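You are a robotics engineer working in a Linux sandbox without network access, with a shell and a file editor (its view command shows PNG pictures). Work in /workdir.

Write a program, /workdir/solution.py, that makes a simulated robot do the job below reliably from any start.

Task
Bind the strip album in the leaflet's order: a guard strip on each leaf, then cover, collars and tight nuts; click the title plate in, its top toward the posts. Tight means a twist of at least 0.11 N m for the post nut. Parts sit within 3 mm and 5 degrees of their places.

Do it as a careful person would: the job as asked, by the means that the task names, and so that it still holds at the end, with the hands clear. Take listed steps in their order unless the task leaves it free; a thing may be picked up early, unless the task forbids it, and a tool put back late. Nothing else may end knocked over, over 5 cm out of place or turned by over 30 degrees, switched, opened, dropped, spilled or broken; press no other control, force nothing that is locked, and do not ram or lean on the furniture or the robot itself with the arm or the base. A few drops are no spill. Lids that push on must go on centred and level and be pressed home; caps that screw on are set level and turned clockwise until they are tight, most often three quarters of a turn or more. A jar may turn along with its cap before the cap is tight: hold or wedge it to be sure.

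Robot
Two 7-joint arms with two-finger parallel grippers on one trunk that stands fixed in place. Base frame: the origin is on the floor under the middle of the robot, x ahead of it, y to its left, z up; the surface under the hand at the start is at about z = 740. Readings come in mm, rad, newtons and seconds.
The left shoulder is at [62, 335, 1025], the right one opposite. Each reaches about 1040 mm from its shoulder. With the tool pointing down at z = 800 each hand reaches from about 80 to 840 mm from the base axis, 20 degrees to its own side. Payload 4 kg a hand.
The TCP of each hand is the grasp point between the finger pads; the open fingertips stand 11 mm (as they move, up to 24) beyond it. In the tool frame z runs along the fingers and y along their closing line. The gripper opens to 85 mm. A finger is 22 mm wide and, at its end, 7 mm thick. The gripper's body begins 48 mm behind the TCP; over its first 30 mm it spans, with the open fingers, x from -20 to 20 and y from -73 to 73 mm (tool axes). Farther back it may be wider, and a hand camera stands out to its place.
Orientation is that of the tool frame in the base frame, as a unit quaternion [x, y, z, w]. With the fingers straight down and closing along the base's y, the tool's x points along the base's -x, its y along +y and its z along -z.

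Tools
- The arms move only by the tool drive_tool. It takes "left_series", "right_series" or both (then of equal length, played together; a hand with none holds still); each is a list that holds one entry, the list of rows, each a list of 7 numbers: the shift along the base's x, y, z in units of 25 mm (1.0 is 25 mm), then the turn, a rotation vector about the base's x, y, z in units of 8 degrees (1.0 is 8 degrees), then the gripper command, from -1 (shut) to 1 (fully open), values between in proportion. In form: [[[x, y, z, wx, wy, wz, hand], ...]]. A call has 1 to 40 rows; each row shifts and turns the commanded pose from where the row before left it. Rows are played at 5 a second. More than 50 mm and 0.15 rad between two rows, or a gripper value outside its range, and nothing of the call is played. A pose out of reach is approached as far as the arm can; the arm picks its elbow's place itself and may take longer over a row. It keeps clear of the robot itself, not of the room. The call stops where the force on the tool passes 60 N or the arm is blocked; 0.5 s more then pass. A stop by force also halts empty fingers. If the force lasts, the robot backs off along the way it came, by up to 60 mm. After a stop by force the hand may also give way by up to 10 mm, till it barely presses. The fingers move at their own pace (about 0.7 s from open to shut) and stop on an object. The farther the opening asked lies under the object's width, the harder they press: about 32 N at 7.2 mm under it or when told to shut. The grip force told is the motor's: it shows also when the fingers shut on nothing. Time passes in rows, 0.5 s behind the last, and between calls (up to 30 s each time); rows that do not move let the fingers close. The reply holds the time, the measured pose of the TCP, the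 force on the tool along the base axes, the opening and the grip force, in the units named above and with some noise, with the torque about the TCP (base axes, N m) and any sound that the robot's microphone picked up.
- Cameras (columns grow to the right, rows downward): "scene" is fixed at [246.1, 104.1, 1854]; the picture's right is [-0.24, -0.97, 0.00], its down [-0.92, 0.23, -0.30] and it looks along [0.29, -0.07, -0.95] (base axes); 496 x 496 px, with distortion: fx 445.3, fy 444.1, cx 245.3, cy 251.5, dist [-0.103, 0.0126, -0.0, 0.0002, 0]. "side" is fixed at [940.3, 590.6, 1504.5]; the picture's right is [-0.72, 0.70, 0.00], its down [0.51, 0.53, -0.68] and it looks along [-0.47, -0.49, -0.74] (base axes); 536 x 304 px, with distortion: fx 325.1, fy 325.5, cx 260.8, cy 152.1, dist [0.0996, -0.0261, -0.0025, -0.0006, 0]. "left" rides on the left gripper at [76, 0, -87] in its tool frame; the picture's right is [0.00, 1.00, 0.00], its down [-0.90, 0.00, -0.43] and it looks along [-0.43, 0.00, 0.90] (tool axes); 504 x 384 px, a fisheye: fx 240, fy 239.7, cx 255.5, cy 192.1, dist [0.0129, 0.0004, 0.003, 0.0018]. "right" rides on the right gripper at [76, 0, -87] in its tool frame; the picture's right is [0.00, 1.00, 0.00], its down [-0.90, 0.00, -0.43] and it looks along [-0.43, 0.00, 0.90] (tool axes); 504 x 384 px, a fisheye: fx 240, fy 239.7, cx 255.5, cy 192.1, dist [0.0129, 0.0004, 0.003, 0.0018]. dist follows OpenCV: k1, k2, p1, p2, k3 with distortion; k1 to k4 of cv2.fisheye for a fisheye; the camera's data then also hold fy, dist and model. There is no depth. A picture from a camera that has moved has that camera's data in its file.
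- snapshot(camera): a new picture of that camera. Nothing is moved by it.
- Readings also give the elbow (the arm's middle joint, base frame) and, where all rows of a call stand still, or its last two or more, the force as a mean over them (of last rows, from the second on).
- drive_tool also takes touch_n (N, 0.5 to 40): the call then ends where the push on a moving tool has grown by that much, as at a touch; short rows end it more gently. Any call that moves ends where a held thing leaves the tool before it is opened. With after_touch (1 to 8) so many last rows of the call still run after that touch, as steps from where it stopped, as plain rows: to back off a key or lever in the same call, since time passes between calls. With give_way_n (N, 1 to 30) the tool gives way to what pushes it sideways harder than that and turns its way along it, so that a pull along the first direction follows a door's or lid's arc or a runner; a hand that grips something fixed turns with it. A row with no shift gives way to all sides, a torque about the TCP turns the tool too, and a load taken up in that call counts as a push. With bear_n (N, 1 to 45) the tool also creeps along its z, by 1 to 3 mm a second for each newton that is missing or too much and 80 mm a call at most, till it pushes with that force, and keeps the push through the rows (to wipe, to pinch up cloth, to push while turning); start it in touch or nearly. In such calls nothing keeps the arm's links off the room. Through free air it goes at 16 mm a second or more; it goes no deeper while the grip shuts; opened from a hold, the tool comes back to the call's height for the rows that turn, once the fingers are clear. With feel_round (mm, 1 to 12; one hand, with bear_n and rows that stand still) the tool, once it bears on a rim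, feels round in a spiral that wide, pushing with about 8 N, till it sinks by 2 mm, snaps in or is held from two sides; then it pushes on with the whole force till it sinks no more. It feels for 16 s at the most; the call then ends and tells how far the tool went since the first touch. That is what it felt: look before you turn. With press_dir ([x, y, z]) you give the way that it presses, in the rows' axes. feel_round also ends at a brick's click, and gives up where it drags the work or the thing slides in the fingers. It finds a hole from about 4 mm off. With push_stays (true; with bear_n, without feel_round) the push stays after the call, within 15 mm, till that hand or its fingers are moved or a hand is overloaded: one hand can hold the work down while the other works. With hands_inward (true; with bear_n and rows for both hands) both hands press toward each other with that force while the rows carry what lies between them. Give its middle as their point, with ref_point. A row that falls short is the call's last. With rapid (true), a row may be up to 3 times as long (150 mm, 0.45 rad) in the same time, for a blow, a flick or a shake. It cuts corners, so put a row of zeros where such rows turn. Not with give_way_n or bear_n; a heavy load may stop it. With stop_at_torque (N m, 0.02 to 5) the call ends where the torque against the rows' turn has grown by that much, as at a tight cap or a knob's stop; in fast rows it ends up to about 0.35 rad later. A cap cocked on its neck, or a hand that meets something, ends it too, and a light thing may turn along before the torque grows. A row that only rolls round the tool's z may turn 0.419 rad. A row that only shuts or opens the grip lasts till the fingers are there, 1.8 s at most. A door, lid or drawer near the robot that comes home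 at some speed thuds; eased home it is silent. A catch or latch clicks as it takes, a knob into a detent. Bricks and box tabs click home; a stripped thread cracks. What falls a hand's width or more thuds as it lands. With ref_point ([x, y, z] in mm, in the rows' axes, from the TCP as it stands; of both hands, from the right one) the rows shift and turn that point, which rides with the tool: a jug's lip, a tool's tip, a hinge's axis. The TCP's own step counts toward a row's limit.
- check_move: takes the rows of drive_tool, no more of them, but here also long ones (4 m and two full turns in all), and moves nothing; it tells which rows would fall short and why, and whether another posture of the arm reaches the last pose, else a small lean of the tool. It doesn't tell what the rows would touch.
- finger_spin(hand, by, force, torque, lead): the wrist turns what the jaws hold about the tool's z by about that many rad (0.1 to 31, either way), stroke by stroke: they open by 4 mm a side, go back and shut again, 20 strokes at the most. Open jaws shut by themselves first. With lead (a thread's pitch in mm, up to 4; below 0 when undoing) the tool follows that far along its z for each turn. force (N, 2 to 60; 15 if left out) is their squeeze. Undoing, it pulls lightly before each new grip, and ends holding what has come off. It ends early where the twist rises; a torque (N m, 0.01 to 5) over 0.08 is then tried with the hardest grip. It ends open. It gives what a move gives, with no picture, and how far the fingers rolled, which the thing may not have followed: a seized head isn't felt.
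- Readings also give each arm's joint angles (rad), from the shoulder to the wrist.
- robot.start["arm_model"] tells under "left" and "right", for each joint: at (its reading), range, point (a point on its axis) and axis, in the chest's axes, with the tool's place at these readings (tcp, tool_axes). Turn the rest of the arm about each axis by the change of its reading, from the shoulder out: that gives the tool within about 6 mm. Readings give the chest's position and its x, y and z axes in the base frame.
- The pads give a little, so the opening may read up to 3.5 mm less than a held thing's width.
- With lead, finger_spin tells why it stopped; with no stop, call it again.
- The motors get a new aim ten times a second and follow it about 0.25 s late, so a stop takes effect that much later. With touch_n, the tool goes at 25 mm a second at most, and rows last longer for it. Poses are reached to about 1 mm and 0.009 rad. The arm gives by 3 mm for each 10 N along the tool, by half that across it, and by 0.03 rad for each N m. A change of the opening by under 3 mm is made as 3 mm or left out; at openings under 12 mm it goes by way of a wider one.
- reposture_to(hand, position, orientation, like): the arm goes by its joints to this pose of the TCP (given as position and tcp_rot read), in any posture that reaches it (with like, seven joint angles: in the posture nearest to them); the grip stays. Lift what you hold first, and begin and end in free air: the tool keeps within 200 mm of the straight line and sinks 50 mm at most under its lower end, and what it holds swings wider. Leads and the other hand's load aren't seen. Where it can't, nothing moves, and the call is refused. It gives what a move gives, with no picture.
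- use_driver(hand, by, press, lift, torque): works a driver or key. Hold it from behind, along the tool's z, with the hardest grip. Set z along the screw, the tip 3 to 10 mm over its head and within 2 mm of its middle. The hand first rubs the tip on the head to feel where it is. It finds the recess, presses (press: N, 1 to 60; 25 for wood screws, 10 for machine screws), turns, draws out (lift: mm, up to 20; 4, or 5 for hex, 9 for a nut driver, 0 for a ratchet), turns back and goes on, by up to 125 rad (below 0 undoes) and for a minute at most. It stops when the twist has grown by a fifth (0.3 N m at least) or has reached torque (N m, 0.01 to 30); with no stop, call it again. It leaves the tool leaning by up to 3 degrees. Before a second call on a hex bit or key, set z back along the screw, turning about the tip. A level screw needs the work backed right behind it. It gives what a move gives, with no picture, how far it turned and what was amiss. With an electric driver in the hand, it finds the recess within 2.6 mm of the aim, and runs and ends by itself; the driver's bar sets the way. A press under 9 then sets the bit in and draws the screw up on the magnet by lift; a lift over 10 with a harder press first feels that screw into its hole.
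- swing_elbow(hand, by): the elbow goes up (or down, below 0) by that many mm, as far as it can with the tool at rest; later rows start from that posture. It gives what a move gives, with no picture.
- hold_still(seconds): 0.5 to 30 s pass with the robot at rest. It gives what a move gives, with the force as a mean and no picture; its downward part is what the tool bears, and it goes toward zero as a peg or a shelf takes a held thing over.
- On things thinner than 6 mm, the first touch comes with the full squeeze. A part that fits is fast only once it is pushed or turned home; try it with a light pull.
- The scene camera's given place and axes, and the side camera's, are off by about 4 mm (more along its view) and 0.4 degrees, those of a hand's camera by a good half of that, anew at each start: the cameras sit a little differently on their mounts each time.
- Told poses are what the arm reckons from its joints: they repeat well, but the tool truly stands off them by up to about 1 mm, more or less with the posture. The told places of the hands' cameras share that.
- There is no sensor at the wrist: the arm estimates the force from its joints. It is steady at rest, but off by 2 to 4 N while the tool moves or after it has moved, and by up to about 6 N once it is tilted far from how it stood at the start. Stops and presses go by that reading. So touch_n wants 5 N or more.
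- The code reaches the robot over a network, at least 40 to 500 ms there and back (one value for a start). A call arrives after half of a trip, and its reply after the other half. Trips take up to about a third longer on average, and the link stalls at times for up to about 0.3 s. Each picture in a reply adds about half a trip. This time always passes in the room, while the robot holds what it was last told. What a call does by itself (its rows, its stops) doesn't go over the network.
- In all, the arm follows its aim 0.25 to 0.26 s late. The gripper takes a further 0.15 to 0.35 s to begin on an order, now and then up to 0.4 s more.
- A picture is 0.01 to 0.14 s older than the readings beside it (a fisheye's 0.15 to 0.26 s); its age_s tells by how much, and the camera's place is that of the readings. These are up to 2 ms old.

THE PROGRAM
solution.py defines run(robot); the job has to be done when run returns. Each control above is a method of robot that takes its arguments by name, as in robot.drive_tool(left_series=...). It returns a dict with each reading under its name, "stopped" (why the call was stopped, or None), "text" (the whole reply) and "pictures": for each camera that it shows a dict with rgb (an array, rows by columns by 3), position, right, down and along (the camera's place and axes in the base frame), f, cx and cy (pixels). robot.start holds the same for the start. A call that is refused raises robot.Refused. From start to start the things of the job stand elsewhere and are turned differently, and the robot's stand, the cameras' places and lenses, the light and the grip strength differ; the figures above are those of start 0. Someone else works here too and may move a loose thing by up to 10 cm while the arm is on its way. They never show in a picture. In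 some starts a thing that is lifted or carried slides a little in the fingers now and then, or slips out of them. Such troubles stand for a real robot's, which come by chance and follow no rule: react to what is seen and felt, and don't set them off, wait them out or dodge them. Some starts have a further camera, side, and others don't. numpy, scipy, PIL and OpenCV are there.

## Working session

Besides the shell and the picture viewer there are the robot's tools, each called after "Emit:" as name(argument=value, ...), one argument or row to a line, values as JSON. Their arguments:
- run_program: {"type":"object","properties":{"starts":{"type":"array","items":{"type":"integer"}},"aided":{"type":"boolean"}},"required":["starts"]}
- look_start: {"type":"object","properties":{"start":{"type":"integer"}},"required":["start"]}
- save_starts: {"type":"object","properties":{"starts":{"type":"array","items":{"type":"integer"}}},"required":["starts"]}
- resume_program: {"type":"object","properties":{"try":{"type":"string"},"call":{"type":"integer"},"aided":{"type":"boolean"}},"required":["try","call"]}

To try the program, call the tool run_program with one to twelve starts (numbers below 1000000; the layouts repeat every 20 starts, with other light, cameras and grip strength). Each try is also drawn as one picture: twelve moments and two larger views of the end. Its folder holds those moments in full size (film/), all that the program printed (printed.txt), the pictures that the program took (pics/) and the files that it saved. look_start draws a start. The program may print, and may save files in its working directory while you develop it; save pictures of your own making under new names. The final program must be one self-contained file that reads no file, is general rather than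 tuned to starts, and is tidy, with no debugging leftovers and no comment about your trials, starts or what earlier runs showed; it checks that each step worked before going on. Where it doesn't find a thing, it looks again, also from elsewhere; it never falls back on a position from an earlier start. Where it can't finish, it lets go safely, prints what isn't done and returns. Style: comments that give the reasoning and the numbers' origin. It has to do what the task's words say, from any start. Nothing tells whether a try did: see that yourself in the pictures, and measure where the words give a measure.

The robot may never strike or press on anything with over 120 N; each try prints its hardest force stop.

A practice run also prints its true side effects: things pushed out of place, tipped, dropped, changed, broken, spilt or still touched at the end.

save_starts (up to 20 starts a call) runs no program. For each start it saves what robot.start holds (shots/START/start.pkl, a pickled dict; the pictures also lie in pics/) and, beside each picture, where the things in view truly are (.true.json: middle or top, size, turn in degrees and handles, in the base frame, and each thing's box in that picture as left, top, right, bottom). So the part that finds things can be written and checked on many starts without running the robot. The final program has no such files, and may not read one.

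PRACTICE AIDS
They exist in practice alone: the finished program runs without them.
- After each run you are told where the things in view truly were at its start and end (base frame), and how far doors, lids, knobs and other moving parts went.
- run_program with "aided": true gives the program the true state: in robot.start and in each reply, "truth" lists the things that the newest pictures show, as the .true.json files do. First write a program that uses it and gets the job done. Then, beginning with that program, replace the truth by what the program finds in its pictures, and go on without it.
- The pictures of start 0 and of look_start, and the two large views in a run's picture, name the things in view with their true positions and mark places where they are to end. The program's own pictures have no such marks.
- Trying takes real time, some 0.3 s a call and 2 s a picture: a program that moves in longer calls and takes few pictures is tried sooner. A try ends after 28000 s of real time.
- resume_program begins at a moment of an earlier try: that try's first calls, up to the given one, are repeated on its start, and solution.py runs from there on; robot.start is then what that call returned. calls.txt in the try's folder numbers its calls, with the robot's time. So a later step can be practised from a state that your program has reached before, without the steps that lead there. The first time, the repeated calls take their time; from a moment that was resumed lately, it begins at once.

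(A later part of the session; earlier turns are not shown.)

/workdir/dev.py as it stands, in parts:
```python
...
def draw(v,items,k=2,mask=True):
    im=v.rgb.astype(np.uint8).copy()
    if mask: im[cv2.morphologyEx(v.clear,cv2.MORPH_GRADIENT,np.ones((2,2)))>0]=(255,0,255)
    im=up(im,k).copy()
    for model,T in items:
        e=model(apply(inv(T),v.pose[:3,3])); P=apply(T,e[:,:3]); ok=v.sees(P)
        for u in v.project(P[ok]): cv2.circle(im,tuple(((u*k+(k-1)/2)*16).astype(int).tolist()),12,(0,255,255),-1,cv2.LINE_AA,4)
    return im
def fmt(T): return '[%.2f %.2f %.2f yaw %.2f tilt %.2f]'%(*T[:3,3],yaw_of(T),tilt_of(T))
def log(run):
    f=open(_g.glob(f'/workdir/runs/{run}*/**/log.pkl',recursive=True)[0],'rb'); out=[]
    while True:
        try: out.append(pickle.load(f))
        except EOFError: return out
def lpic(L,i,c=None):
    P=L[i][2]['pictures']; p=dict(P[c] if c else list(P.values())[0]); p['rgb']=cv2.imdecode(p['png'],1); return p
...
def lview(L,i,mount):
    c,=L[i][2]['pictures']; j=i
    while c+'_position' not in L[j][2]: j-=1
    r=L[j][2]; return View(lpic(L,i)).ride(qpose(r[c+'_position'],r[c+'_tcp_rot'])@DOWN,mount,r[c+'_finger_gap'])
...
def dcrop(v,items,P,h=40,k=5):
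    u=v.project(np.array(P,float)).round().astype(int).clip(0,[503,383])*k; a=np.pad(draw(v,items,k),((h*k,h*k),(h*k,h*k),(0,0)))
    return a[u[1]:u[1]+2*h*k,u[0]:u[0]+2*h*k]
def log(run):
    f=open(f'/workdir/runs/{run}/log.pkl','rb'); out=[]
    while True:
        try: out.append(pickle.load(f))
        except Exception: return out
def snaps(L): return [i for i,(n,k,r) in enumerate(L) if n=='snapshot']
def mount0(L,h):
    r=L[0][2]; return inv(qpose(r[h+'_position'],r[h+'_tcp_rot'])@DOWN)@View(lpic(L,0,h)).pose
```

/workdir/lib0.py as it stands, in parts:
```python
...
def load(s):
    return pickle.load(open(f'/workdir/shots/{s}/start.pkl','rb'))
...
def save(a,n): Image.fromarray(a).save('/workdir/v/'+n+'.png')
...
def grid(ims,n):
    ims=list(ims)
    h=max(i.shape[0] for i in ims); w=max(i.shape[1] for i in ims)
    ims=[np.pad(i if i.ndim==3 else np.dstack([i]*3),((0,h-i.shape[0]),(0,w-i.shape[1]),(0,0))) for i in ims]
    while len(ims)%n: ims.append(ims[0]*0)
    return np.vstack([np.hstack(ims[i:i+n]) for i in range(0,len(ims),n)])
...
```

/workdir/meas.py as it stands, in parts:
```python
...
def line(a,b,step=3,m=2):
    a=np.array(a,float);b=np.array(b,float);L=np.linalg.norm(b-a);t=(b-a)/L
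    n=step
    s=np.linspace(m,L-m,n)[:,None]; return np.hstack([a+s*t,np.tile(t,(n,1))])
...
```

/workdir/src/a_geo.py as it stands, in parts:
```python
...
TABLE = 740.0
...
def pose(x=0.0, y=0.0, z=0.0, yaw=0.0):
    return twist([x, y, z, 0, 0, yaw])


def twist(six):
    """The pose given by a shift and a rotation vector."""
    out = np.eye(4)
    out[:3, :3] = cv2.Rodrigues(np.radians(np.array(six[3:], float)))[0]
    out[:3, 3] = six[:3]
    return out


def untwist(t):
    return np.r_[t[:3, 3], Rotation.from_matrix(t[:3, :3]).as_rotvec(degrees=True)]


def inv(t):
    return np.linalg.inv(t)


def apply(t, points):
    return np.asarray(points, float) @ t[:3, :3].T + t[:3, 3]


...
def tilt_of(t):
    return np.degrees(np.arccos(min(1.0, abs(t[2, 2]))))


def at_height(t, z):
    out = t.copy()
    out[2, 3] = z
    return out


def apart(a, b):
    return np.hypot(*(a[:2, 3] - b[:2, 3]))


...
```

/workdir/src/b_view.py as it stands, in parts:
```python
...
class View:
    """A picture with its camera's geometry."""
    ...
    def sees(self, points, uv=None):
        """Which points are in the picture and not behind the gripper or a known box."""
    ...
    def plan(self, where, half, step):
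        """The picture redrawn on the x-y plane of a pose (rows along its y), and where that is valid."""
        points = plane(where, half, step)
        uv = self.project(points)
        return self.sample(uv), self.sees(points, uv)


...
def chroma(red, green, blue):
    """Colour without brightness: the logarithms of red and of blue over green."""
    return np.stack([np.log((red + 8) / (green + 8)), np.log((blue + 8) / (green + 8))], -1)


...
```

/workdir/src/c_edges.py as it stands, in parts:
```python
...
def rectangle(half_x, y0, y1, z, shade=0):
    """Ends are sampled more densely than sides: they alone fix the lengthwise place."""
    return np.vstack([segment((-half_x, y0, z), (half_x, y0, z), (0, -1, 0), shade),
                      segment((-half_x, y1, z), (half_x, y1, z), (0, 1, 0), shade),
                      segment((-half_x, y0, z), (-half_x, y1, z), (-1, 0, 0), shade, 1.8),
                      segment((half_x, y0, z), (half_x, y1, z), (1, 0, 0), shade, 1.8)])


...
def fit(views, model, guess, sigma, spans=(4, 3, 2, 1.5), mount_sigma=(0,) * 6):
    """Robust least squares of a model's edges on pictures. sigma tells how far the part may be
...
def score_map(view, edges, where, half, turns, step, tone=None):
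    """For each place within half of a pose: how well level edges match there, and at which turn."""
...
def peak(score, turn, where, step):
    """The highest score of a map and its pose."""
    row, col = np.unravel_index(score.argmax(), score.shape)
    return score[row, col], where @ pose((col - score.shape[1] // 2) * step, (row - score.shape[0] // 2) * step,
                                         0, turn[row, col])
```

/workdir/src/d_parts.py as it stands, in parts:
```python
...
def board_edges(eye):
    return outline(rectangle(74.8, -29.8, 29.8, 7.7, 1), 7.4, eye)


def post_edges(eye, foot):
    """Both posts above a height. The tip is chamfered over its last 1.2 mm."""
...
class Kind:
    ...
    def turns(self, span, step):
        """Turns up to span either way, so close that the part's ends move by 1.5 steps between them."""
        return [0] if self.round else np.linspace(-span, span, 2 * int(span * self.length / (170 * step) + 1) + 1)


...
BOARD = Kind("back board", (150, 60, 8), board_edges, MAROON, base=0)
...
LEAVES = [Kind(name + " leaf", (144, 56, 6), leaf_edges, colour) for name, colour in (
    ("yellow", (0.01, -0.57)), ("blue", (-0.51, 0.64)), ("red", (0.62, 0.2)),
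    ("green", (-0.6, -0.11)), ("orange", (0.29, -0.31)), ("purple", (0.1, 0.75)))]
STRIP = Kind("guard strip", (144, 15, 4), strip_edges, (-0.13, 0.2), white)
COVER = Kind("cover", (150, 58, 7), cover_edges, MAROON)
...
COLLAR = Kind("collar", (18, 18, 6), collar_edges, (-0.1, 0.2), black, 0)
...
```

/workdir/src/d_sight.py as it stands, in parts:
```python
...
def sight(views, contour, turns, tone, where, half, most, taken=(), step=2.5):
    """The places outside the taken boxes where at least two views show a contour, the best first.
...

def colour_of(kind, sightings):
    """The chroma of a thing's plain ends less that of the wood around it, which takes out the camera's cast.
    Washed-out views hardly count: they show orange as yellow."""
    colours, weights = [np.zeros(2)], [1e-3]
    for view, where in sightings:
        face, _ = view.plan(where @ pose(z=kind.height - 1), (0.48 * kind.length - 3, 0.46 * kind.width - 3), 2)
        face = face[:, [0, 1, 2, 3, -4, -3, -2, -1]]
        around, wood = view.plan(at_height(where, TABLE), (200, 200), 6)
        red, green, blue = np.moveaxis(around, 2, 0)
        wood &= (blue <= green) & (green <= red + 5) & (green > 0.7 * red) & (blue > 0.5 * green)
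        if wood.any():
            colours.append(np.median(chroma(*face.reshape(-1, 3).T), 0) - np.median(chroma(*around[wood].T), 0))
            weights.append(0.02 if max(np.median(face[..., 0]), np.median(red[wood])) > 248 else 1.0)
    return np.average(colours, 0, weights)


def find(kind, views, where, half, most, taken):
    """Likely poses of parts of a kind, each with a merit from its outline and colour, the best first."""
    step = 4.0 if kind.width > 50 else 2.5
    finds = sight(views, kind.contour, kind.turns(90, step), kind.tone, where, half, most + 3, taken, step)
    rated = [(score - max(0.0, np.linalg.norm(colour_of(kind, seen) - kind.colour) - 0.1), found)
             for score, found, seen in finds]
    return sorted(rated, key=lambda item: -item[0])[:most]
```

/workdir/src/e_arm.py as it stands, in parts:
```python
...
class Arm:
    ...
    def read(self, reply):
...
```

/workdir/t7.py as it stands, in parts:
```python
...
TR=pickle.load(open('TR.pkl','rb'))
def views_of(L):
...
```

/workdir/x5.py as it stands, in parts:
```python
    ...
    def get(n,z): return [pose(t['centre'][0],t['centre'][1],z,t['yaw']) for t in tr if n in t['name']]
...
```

```bash
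cd /workdir && python - <<'EOF'
p='src/d_sight.py'; s=open(p).read()
s=s[:s.index('def colour_of')]+'''def colour_of(kind, sightings):
    """A thing's chroma less that of the wood around it, which takes out the camera's cast. Only the
    half of its face without print or gloss counts. Washed-out views hardly do: they show orange as yellow."""
    colours, weights = [np.zeros(2)], [1e-3]
    for view, where in sightings:
        face, _ = view.plan(where @ pose(z=kind.height - 1), (0.46 * kind.length - 3, 0.46 * kind.width - 3), 2)
        face = chroma(*face.reshape(-1, 3).T)
        face = face[np.argsort(face @ kind.colour)[len(face) // 2:]]
        around, wood = view.plan(at_height(where, TABLE), (200, 200), 6)
        red, green, blue = np.moveaxis(around, 2, 0)
        wood &= (blue <= green) & (green <= red + 5) & (green > 0.7 * red) & (blue > 0.5 * green)
        if wood.any():
            colours.append(np.median(face, 0) - np.median(chroma(*around[wood].T), 0))
            weights.append(0.02 if np.median(red[wood]) > 215 else 1.0)
    return np.average(colours, 0, weights)


def find(kind, views, where, half, most, taken):
    """Likely poses of parts of a kind, each with a merit from its outline and colour, the best first.
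    A paint's chroma varies by 0.1 with the light, that of brass by 0.25."""
    step, leeway = 4.0 if kind.width > 50 else 2.5, 0.25 if kind.tone is brass else 0.1
    finds = sight(views, kind.contour, kind.turns(90, step), kind.tone, where, half, most + 3, taken, step)
    rated = [(score - max(0.0, np.linalg.norm(colour_of(kind, seen) - kind.colour) - leeway), found)
             for score, found, seen in finds]
    return sorted(rated, key=lambda item: -item[0])[:most]
'''
open(p,'w').write(s)
EOF
cat > t12.py <<'EOF'
from t7 import *
import time
rng=np.random.default_rng(0); MT={}
def measure(view,k,guess,sigma,flips=(0,180),v2=None):
    sc,P=peak(*score_map(view,k.contour,guess,(24,24),k.turns(10,1.5),1.5,k.tone),guess,1.5)
    return sc,[fit([v2 or view],k.edges,P@pose(yaw=y),sigma,(5,4,3,2,1.5)) for y in flips]
bare=lambda e: np.vstack([board_edges(e),post_edges(e,20)])
BOARD.edges=bare
for s in (0,1,2,3,4,5,6,7,8,9,15):
    L=log(f'012_start{s}')
    def T(n,z): return [pose(*t['centre'][:2],z,t['yaw']) for t in TR[s] if n in t['name']]
    B=T('back board',740)[0]; line=''
    for h in ('left','right'):
        m=mount0(L,h); I=[i for i in snaps(L) if L[i][1]['camera']==h]
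        V=[v for v in (lview(L,i,m) for i in I) if abs(v.hand[2,3]-865)<2]
        sc,fs=measure(V[0],BOARD,B@pose(*rng.uniform(-10,10,2),0,5),[5,5,2,0,0,5])
        f=fit(V,bare,at_height(fs[0].pose,740),[5,5,.3,0,0,5],(6,5,4,3,2,1.5),[2,2,3,.3,.3,.3]); m=m@f.fix; MT[s,h]=m
        line+=f'\n{s} {h} n{len(V)} sc{sc:.2f} {fs[0].support:.2f}/{fs[1].support:.2f} cal {f.support:.2f} {untwist(inv(B)@f.pose)[[0,1,2,5]].round(1)} fix {untwist(f.fix).round(1)}'
        for i in I:
            v=lview(L,i,m)
            if v.hand[2,3]>820: continue
            for k,n in [(k,k.name.split()[0]+' album') for k in LEAVES]+[(STRIP,'guard strip'),(COVER,'album cover'),(COLLAR,'post collar')]:
                for P in T(n,740+k.base):
                    if apart(P,v.hand)<3:
                        sc,fs=measure(v,k,P@pose(*rng.uniform(-10,10,2),0,5),[4,4,5,4,4,4] if not k.round else [3,3,0,0,0,0])
                        d=untwist(inv(P)@fs[0].pose)
                        line+=f' | {k.name[:3]} {sc:.2f} {fs[0].support:.2f}/{fs[1].support:.2f} z{d[2]:.1f} t{d[3]:.1f},{d[4]:.1f}'
    print(line[1:])
pickle.dump(MT,open('MT.pkl','wb'))
EOF
time python t12.py
```

```text
0 left n3 sc0.90 0.95/0.60 cal 0.85 [ 0.1 -0.8  0.   0. ] fix [-1.2 -0.7  2.2  0.   0.1  0.1] | blu 0.95 0.94/0.59 z-0.3 t0.0,-0.2 | pur 0.94 0.98/0.59 z-0.2 t-0.2,-0.0 | gre 0.92 0.95/0.58 z-0.4 t-0.5,0.1 | gua 0.96 0.97/0.97 z0.5 t0.3,-0.4 | col 0.96 0.98/0.98 z0.0 t0.0,0.0
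0 right n3 sc0.93 0.97/0.59 cal 0.10 [ 2.7 -3.5  0.   0.1] fix [-0.4  0.3  2.5 -0.   0.2  0.1] | ora 0.82 0.96/0.59 z-0.8 t-0.9,0.4 | red 0.91 0.97/0.55 z-0.1 t-0.6,-0.3 | yel 0.87 0.95/0.52 z0.2 t-0.8,-0.2 | cov 0.93 0.91/0.66 z-1.0 t-0.1,-0.2 | col 0.94 0.92/0.92 z0.0 t0.0,0.0
1 left n3 sc0.82 0.86/0.61 cal 0.86 [-0.2  0.3  0.   0.1] fix [-0.4  1.1  2.2  0.  -0.1 -0. ] | blu 0.94 0.99/0.57 z0.1 t-0.3,0.2 | pur 0.94 0.99/0.58 z0.3 t-0.8,0.4 | gre 0.91 0.98/0.59 z-0.6 t-0.7,-0.1 | gua 0.95 1.00/1.00 z-0.2 t0.0,0.1 | col 0.95 0.94/0.94 z0.0 t0.0,0.0
1 right n3 sc0.82 0.92/0.59 cal 0.85 [-0.3 -0.4 -0.   0.4] fix [ 2.6  0.2 -0.3 -0.2  0.1 -0. ] | ora 0.90 1.00/0.56 z-0.5 t-0.2,0.0 | red 0.93 0.97/0.54 z-0.5 t-0.6,0.2 | yel 0.91 0.97/0.60 z-0.7 t-0.1,-0.0 | cov 0.84 0.92/0.66 z-0.8 t0.0,0.3 | col 0.92 0.83/0.83 z0.0 t0.0,0.0
2 left n3 sc0.86 0.95/0.59 cal 0.86 [ 1.6  0.7  0.  -0. ] fix [ 0.3 -0.8  3.2  0.2 -0.1 -0. ] | blu 0.94 1.00/0.61 z0.3 t-0.2,-0.1 | pur 0.94 0.97/0.59 z-0.1 t-0.4,-0.1 | gre 0.93 0.99/0.60 z0.2 t-0.8,-0.1 | gua 0.96 0.97/0.97 z-0.4 t-0.1,0.3 | col 0.96 0.94/0.94 z0.0 t0.0,0.0 | col 0.95 0.98/0.98 z0.0 t0.0,0.0
2 right n3 sc0.73 0.96/0.59 cal 0.79 [ 0.1  0.3 -0.1 -0.1] fix [-2.7  1.5 -4.8 -0.3 -0.4 -0.1] | ora 0.88 0.99/0.58 z0.2 t-0.1,-0.0 | red 0.93 0.96/0.54 z-0.2 t-0.8,0.1 | yel 0.93 0.98/0.53 z-0.2 t-0.8,-0.2 | cov 0.89 0.92/0.67 z0.0 t-0.3,0.3
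3 left n4 sc0.63 0.81/0.48 cal 0.67 [-0.1  0.3  0.   0.3] fix [-0.5  0.2  1.6 -0.1  0.2  0.1] | blu 0.93 0.98/0.61 z0.7 t-0.4,0.4 | pur 0.91 0.97/0.58 z0.7 t-0.8,0.4 | gre 0.85 0.96/0.58 z0.3 t-0.6,0.2 | gua 0.97 1.00/1.00 z-0.0 t-0.3,0.3
3 right n3 sc0.68 0.80/0.53 cal 0.77 [-0.5  0.4 -0.   0. ] fix [ 0.3  1.9 -2.  -0.4  0.2  0.1] | ora 0.89 0.96/0.54 z-0.7 t-0.3,-0.2 | red 0.90 0.95/0.61 z-1.0 t-0.0,0.0 | yel 0.87 0.94/0.56 z-0.1 t-0.6,-0.3 | cov 0.75 0.85/0.63 z-0.6 t0.9,0.2 | col 0.93 0.98/0.98 z0.0 t0.0,0.0
4 left n3 sc0.72 0.88/0.60 cal 0.78 [-0.2  0.1  0.1  0.2] fix [-0.6 -1.6  4.7 -0.1 -0.2 -0.1] | blu 0.94 0.99/0.60 z1.0 t-0.5,-0.1 | pur 0.94 0.98/0.56 z1.0 t-0.8,-0.3 | gre 0.89 0.99/0.58 z0.2 t-0.6,0.1 | gua 0.96 0.99/1.00 z-0.3 t0.3,0.3 | col 0.90 0.85/0.85 z0.0 t0.0,0.0 | col 0.96 0.90/0.90 z0.0 t0.0,0.0
4 right n3 sc0.74 0.96/0.59 cal 0.80 [-0.7  0.2  0.  -0.1] fix [-2.8  0.7  1.4 -0.2  0.2  0.2] | ora 0.88 0.99/0.58 z0.1 t-0.0,0.3 | red 0.91 0.98/0.56 z-0.1 t-0.4,0.4 | yel 0.89 0.98/0.53 z-0.0 t0.1,0.1 | cov 0.80 0.89/0.65 z-1.2 t0.2,-0.3
5 left n3 sc0.75 0.79/0.64 cal 0.82 [ 1.1  1.3 -0.   0.4] fix [ 0.  -1.4 -4.7 -0.5  0.2  0.1] | blu 0.94 1.00/0.58 z-0.7 t-0.4,-0.0 | pur 0.94 0.99/0.56 z-0.7 t-0.8,0.3 | gre 0.91 0.98/0.59 z-0.5 t-0.9,0.1 | gua 0.96 1.00/1.00 z-1.9 t0.3,0.9 | col 0.63 0.69/0.69 z0.0 t0.0,0.0 | col 0.94 1.00/1.00 z0.0 t0.0,0.0
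5 right n4 sc0.67 0.94/0.59 cal 0.86 [ 0.2 -0.  -0.   0.4] fix [ 1.1 -0.4 -4.6 -0.3  0.2  0.1] | ora 0.85 0.98/0.55 z0.1 t-0.2,-0.3 | red 0.91 0.99/0.56 z-0.1 t-0.4,-0.1 | yel 0.89 0.99/0.53 z-0.0 t-0.2,-0.1 | cov 0.76 0.90/0.67 z-0.0 t0.2,-0.3
6 left n3 sc0.91 0.89/0.59 cal 0.79 [-0.3 -0.7  0.   0.4] fix [-0.6 -3.2 -0.5 -0.3 -0.   0. ] | blu 0.93 0.91/0.61 z0.2 t-0.8,-0.0 | pur 0.95 0.88/0.57 z0.7 t-1.5,-0.2 | gre 0.93 0.92/0.57 z-0.4 t-0.6,0.1 | gua 0.93 0.96/0.95 z-0.1 t0.3,-0.4 | col 0.96 0.94/0.96 z0.0 t0.0,0.0
6 right n4 sc0.88 0.91/0.62 cal 0.78 [-0.2 -0.3  0.   0.1] fix [-0.7  0.9  1.5 -0.3  0.   0. ] | ora 0.77 0.98/0.52 z0.7 t-0.2,-0.1 | red 0.94 0.95/0.55 z1.7 t-0.6,-0.5 | yel 0.90 0.98/0.55 z0.2 t-0.1,-0.3 | cov 0.91 0.91/0.67 z-0.6 t0.1,-0.1 | col 0.95 0.81/0.81 z0.0 t0.0,0.0
7 left n4 sc0.79 0.75/0.58 cal 0.63 [-0.2 -0.2 -0.   0.2] fix [-0.7  1.2  1.4 -0.4  0.1  0.1] | blu 0.95 0.96/0.59 z0.4 t-0.3,-0.4 | pur 0.94 0.94/0.56 z0.5 t-0.2,-0.1 | gre 0.86 0.97/0.56 z-0.1 t-1.1,-0.0 | gua 0.96 0.95/0.95 z-0.7 t0.5,0.1 | col 0.92 0.90/0.90 z0.0 t0.0,0.0 | col 0.93 0.81/0.81 z0.0 t0.0,0.0
7 right n3 sc0.79 0.77/0.60 cal 0.71 [-0.2  0.4 -0.   0.2] fix [ 2.1 -0.5 -2.   0.1  0.3  0. ] | ora 0.91 0.96/0.56 z1.0 t-0.7,-0.5 | red 0.93 0.93/0.54 z1.5 t-0.7,-0.7 | yel 0.90 0.91/0.56 z0.5 t0.4,-0.6 | cov 0.78 0.87/0.67 z0.5 t0.6,-0.4
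8 left n3 sc0.84 0.95/0.63 cal 0.87 [-0.3 -0.1  0.   0.6] fix [ 0.4 -1.4  3.1 -0.2  0.  -0. ] | blu 0.94 1.00/0.60 z-0.0 t-0.6,-0.0 | pur 0.93 0.98/0.58 z0.0 t-0.8,-0.2 | gre 0.90 0.99/0.57 z-1.2 t-0.5,-0.4 | gua 0.97 0.97/0.97 z-0.6 t-0.0,0.2 | col 0.94 0.85/0.85 z0.0 t0.0,0.0 | col 0.95 0.96/0.96 z0.0 t0.0,0.0
8 right n3 sc0.74 0.89/0.59 cal 0.87 [-0.7 -0.4  0.   0.3] fix [ 2.2  1.4  3.3 -0.3  0.3  0.1] | ora 0.90 0.96/0.58 z0.2 t-0.1,-0.3 | red 0.92 0.99/0.56 z0.4 t-0.4,-0.2 | yel 0.92 0.94/0.60 z-0.2 t-0.4,-0.2 | cov 0.79 0.91/0.64 z-0.2 t-0.4,-0.5
9 left n3 sc0.80 0.82/0.59 cal 0.75 [-0.1  0.4  0.  -0.5] fix [ 1.9 -0.4  4.5  0.   0.  -0. ] | blu 0.94 0.99/0.59 z0.3 t-0.8,0.2 | pur 0.93 0.99/0.57 z0.5 t-0.7,-0.1 | gre 0.88 0.95/0.56 z-0.0 t-0.6,0.1 | gua 0.97 0.97/0.97 z-0.3 t-0.1,-0.1 | col 0.96 0.85/0.85 z0.0 t0.0,0.0 | col 0.96 0.83/0.83 z0.0 t0.0,0.0
9 right n4 sc0.88 0.96/0.59 cal 0.85 [ 0.2  0.2 -0.  -0.2] fix [ 2.2 -2.2 -2.2 -0.4  0.2  0. ] | ora 0.89 0.99/0.58 z0.2 t-0.5,-0.3 | red 0.91 0.96/0.57 z-0.4 t-0.8,-0.0 | yel 0.91 0.93/0.55 z-0.3 t0.2,-0.1 | cov 0.86 0.93/0.68 z-0.2 t0.3,0.1
15 left n3 sc0.85 0.90/0.63 cal 0.85 [ 0.4 -0.4  0.  -0.1] fix [ 1.   0.2  1.1 -0.6  0.4  0.2] | blu 0.95 0.98/0.59 z0.6 t-0.4,-0.3 | pur 0.93 0.97/0.55 z-0.1 t0.2,0.2 | gre 0.92 0.92/0.62 z0.8 t-1.6,-0.1 | gua 0.95 0.97/0.97 z0.2 t-0.2,-0.1
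15 right n3 sc0.79 0.89/0.61 cal 0.79 [ 0.1 -0.2 -0.  -0.2] fix [ 2.3 -2.4 -4.6 -0.4  0.1 -0. ] | ora 0.85 0.98/0.54 z0.4 t-0.5,0.3 | red 0.94 0.92/0.58 z0.3 t-0.9,0.1 | yel 0.92 0.99/0.53 z0.1 t-0.2,0.0 | cov 0.90 0.90/0.67 z-0.3 t0.0,0.3 | col 0.97 0.92/0.92 z0.0 t0.0,0.0
real	0m11.628s
user	0m11.406s
sys	0m0.380s
```

```bash
cd /workdir && cat > t13.py <<'EOF'
from t7 import *
L=log('012_start0'); h='right'; m=mount0(L,h)
bare=lambda e: np.vstack([board_edges(e),post_edges(e,20)])
B=pose(584,-2,740,-173); ims=[]
for i in snaps(L):
    if L[i][1]['camera']==h:
        v=lview(L,i,m)
        if abs(v.hand[2,3]-865)<2:
            print(i,[(t['centre'],t['yaw']) for t in L[i][2]['truth'] if 'board' in t['name']], fmt(v.hand), untwist(inv(v.pose)@View(lpic(L,i)).pose).round(1))
            f=fit([v],bare,B,[5,5,2,0,0,5],(6,5,4,3,2,1.5)); print(fmt(f.pose),f.support)
            ims.append(dcrop(v,[(bare,B)],B[:3,3]+(0,0,20),130,3))
save(grid(ims,2),'a')
L=log('012_start2')
for i,(n,k,r) in enumerate(L):
    c=[t['centre'] for t in r.get('truth') or [] if 'collar' in t['name'] and t['centre'][1]>200]
    if 22<i<32: print(i,n,r.get('clock'),r.get('left_position'),c)
EOF
python t13.py
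```

```text
31 [([584.0, -2.0, 773.0], -173.0)] [583.90 -1.90 864.80 yaw -82.87 tilt 0.46] [-0.5  1.3  0.6 -0.   0.1  0.1]
[580.07 2.60 742.18 yaw -172.73 tilt 0.00] 0.9705882352941176
33 [([584.0, -2.0, 773.0], -173.0)] [584.20 -1.20 865.40 yaw -172.89 tilt 0.32] [ 0.9  1.2  0.9 -0.   0.1 -0. ]
[588.29 2.65 740.68 yaw -172.99 tilt 0.00] 0.8791208791208791
35 [([584.0, -2.0, 773.0], -173.0)] [584.50 -1.50 865.50 yaw 97.22 tilt 0.00] [ 1.1  0.   0.7  0.1  0.1 -0.1]
[585.14 -3.59 735.29 yaw -172.83 tilt 0.00] 0.5766423357664233
23 drive_tool 34.9 [448.7, 284.7, 799.8] [[427.0, 283.0, 743.0]]
24 snapshot None None [[404.0, 282.0, 743.0]]
25 drive_tool 38.2 [469.9, 4.8, 799.6] [[371.0, 281.0, 743.0]]
26 snapshot None None [[371.0, 281.0, 743.0]]
27 drive_tool 42.5 [329.6, 430.1, 900.2] [[371.0, 281.0, 743.0]]
28 drive_tool 44.4 [329.6, 429.9, 900.2] [[371.0, 281.0, 743.0]]
29 snapshot None None [[371.0, 281.0, 743.0]]
30 drive_tool 46.5 [329.6, 429.9, 900.3] [[371.0, 281.0, 743.0]]
31 snapshot None None [[371.0, 281.0, 743.0]]
```

View /workdir/v/a.png

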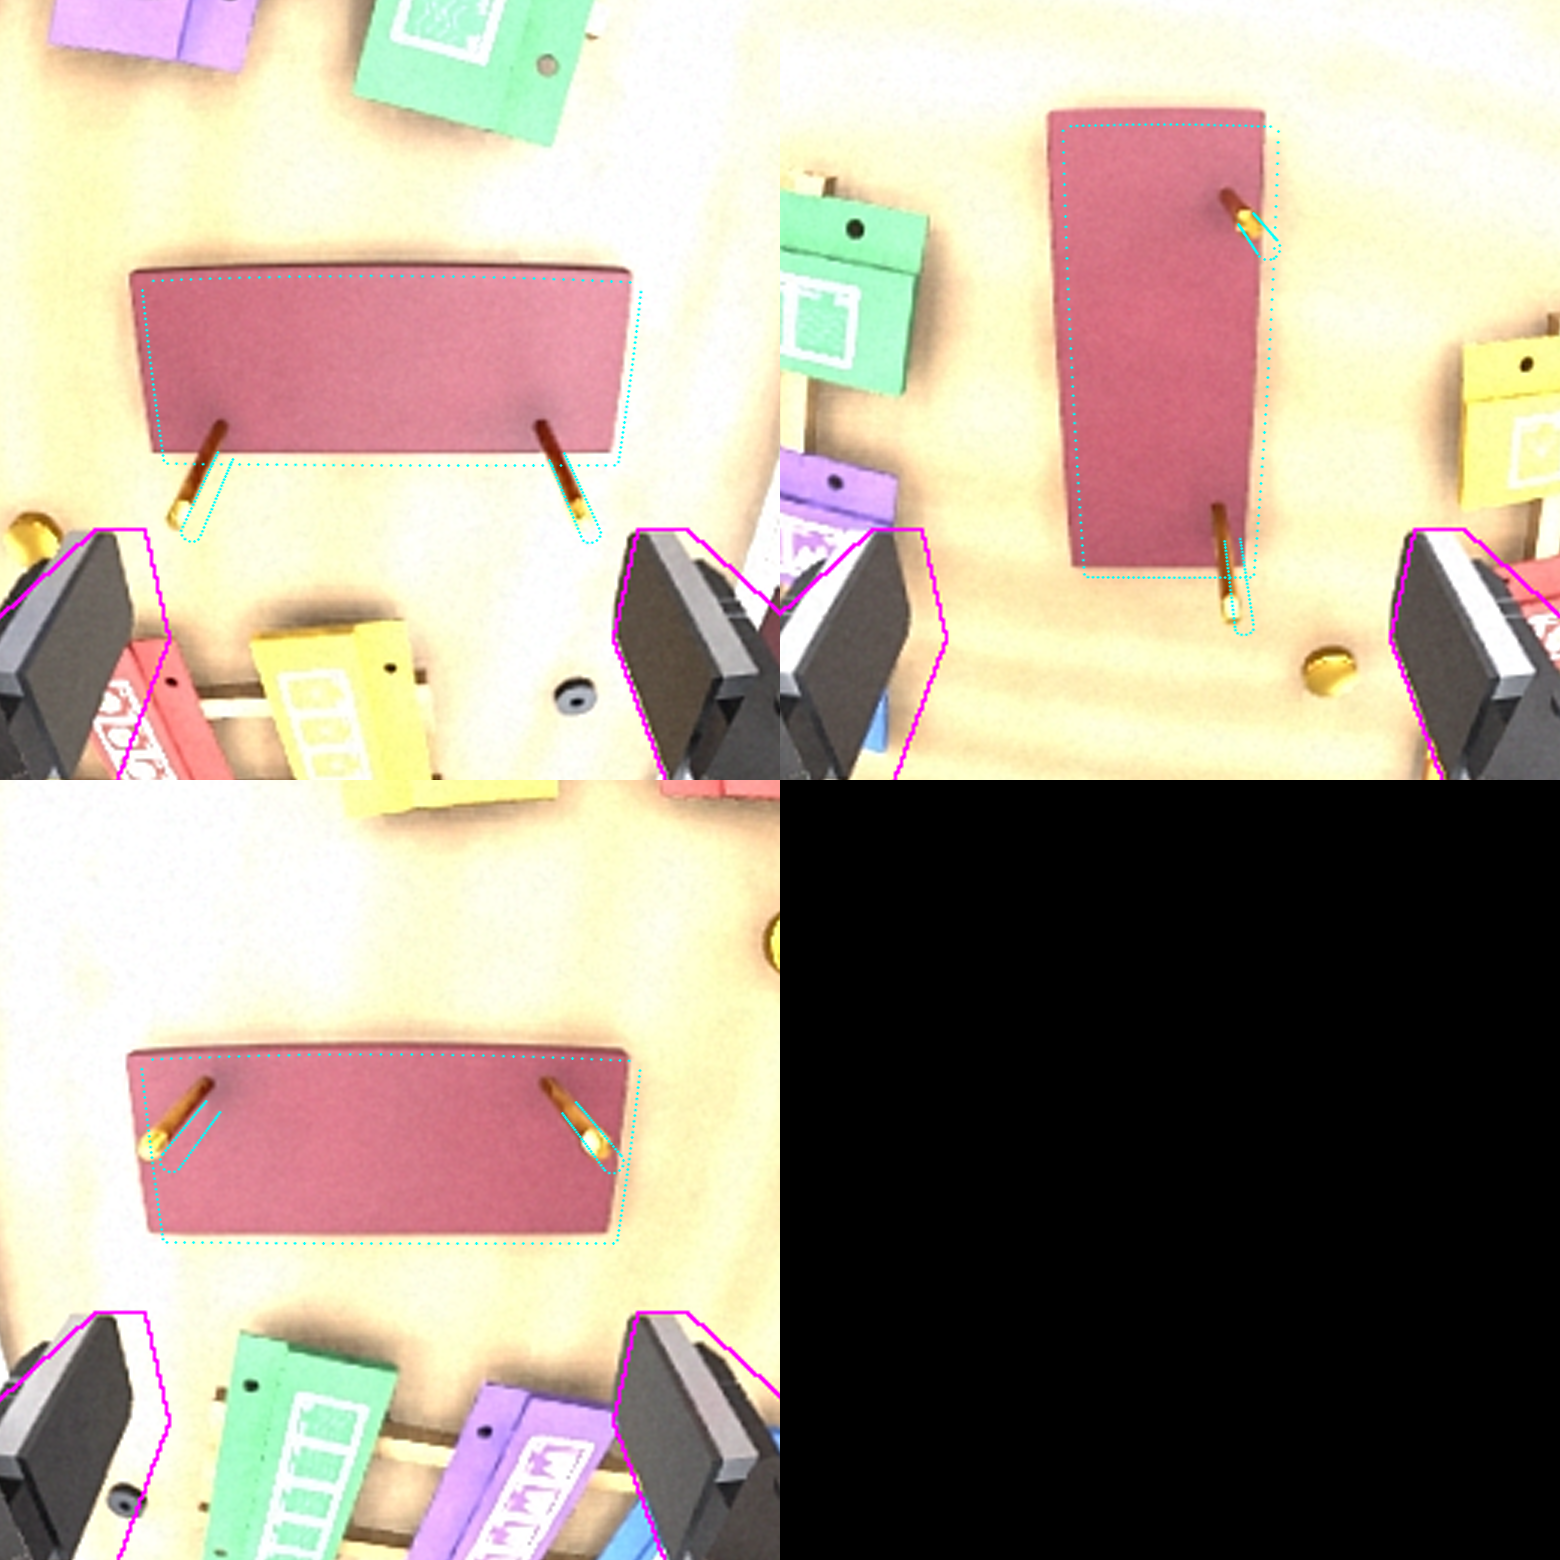

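```bash
cd /workdir && cat > t13.py <<'EOF'
from t7 import *
for run in ('009_start13','010_start13'):
    L=log(run); print({(n,str(r.get('stopped')),str(r.get('heard'))) for n,k,r in L})
a=np.array([r['left_ft_torque']+r['left_force'] for n,k,r in L[250:] if 'left_force' in r]); print(a.mean(0).round(2),a.std(0).round(3))
OUT=pickle.load(open('found.pkl','rb')); ims=[]
for s in (3,5,9,4):
    L=log(f'012_start{s}'); V=views_of(L); F=OUT[s]['leaflet']
    res=[]
    for H in range(270,320,6):
      for lean in (20,25,30,35,40):
        mod=lambda e: rectangle(210,0,H,0)
        G=F@pose(yaw=-90)@twist([0,0,0,90-lean,0,0])
        vs=[v for v in V if v.hand is not None and v.sees(apply(G,mod(0)[:,:3])).mean()>.4]
        f=fit(vs,mod,G,[15,5,3,5,1,1],(12,9,6,4,3,2)); res.append((round(f.support,2),H,round(90-tilt_of(f.pose),1),untwist(inv(G)@f.pose)[:3].round(),f.pose))
    res.sort(key=lambda r:-r[0]); print(s,[r[:4] for r in res[:3]]); H=res[0][1]
    ims.append(draw(vs[-1],[(lambda e: rectangle(210,0,H,0),res[0][4])],2))
save(grid(ims,2),'a')
EOF
python t13.py
```

```text
{('drive_tool', 'None', 'None'), ('start', 'None', 'None'), ('drive_tool', "stopped in row 2 (left hand): the force on the tool changed by as much as was asked; the commanded pose now lies on the row's line, as far along as the tool got", 'None'), ('drive_tool', "stopped in row 11 (right hand): the force on the tool changed by as much as was asked; the commanded pose now lies on the row's line, as far along as the tool got", 'None'), ('drive_tool', "stopped in row 4 (left hand): the force on the tool changed by as much as was asked; the commanded pose now lies on the row's line, as far along as the tool got", 'None'), ('drive_tool', 'None', 'snap'), ('snapshot', 'None', 'None'), ('drive_tool', "stopped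 in row 10 (right hand): the force on the tool changed by as much as was asked; the commanded pose now lies on the row's line, as far along as the tool got", 'None')}
{('drive_tool', 'None', 'None'), ('start', 'None', 'None'), ('drive_tool', "stopped in row 2 (left hand): the force on the tool changed by as much as was asked; the commanded pose now lies on the row's line, as far along as the tool got", 'None'), ('finger_spin', 'the twist at the wrist rose to the torque asked for', 'None'), ('drive_tool', "stopped in row 11 (right hand): the force on the tool changed by as much as was asked; the commanded pose now lies on the row's line, as far along as the tool got", 'None'), ('finger_spin', 'None', 'None'), ('drive_tool', "stopped in row 4 (left hand): the force on the tool changed by as much as was asked; the commanded pose now lies on the row's line, as far along as the tool got", 'None'), ('drive_tool', 'None', 'snap'), ('snapshot', 'None', 'None'), ('drive_tool', "stopped in row 10 (right hand): the force on the tool changed by as much as was asked; the commanded pose now lies on the row's line, as far along as the tool got", 'None')}
[-0.18  0.13 -0.01  0.32  1.16  0.27] [0.073 0.04  0.039 0.208 0.51  0.434]Traceback (most recent call last):
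  File "/workdir/t13.py", line 14, in <module>
    f=fit(vs,mod,G,[15,5,3,5,1,1],(12,9,6,4,3,2)); res.append((round(f.support,2),H,round(90-tilt_of(f.pose),1),untwist(inv(G)@f.pose)[:3].round(),f.pose))
  File "/workdir/src/c_edges.py", line 113, in fit
    ok = np.concatenate([f[4] for f in found])
ValueError: need at least one array to concatenate
```

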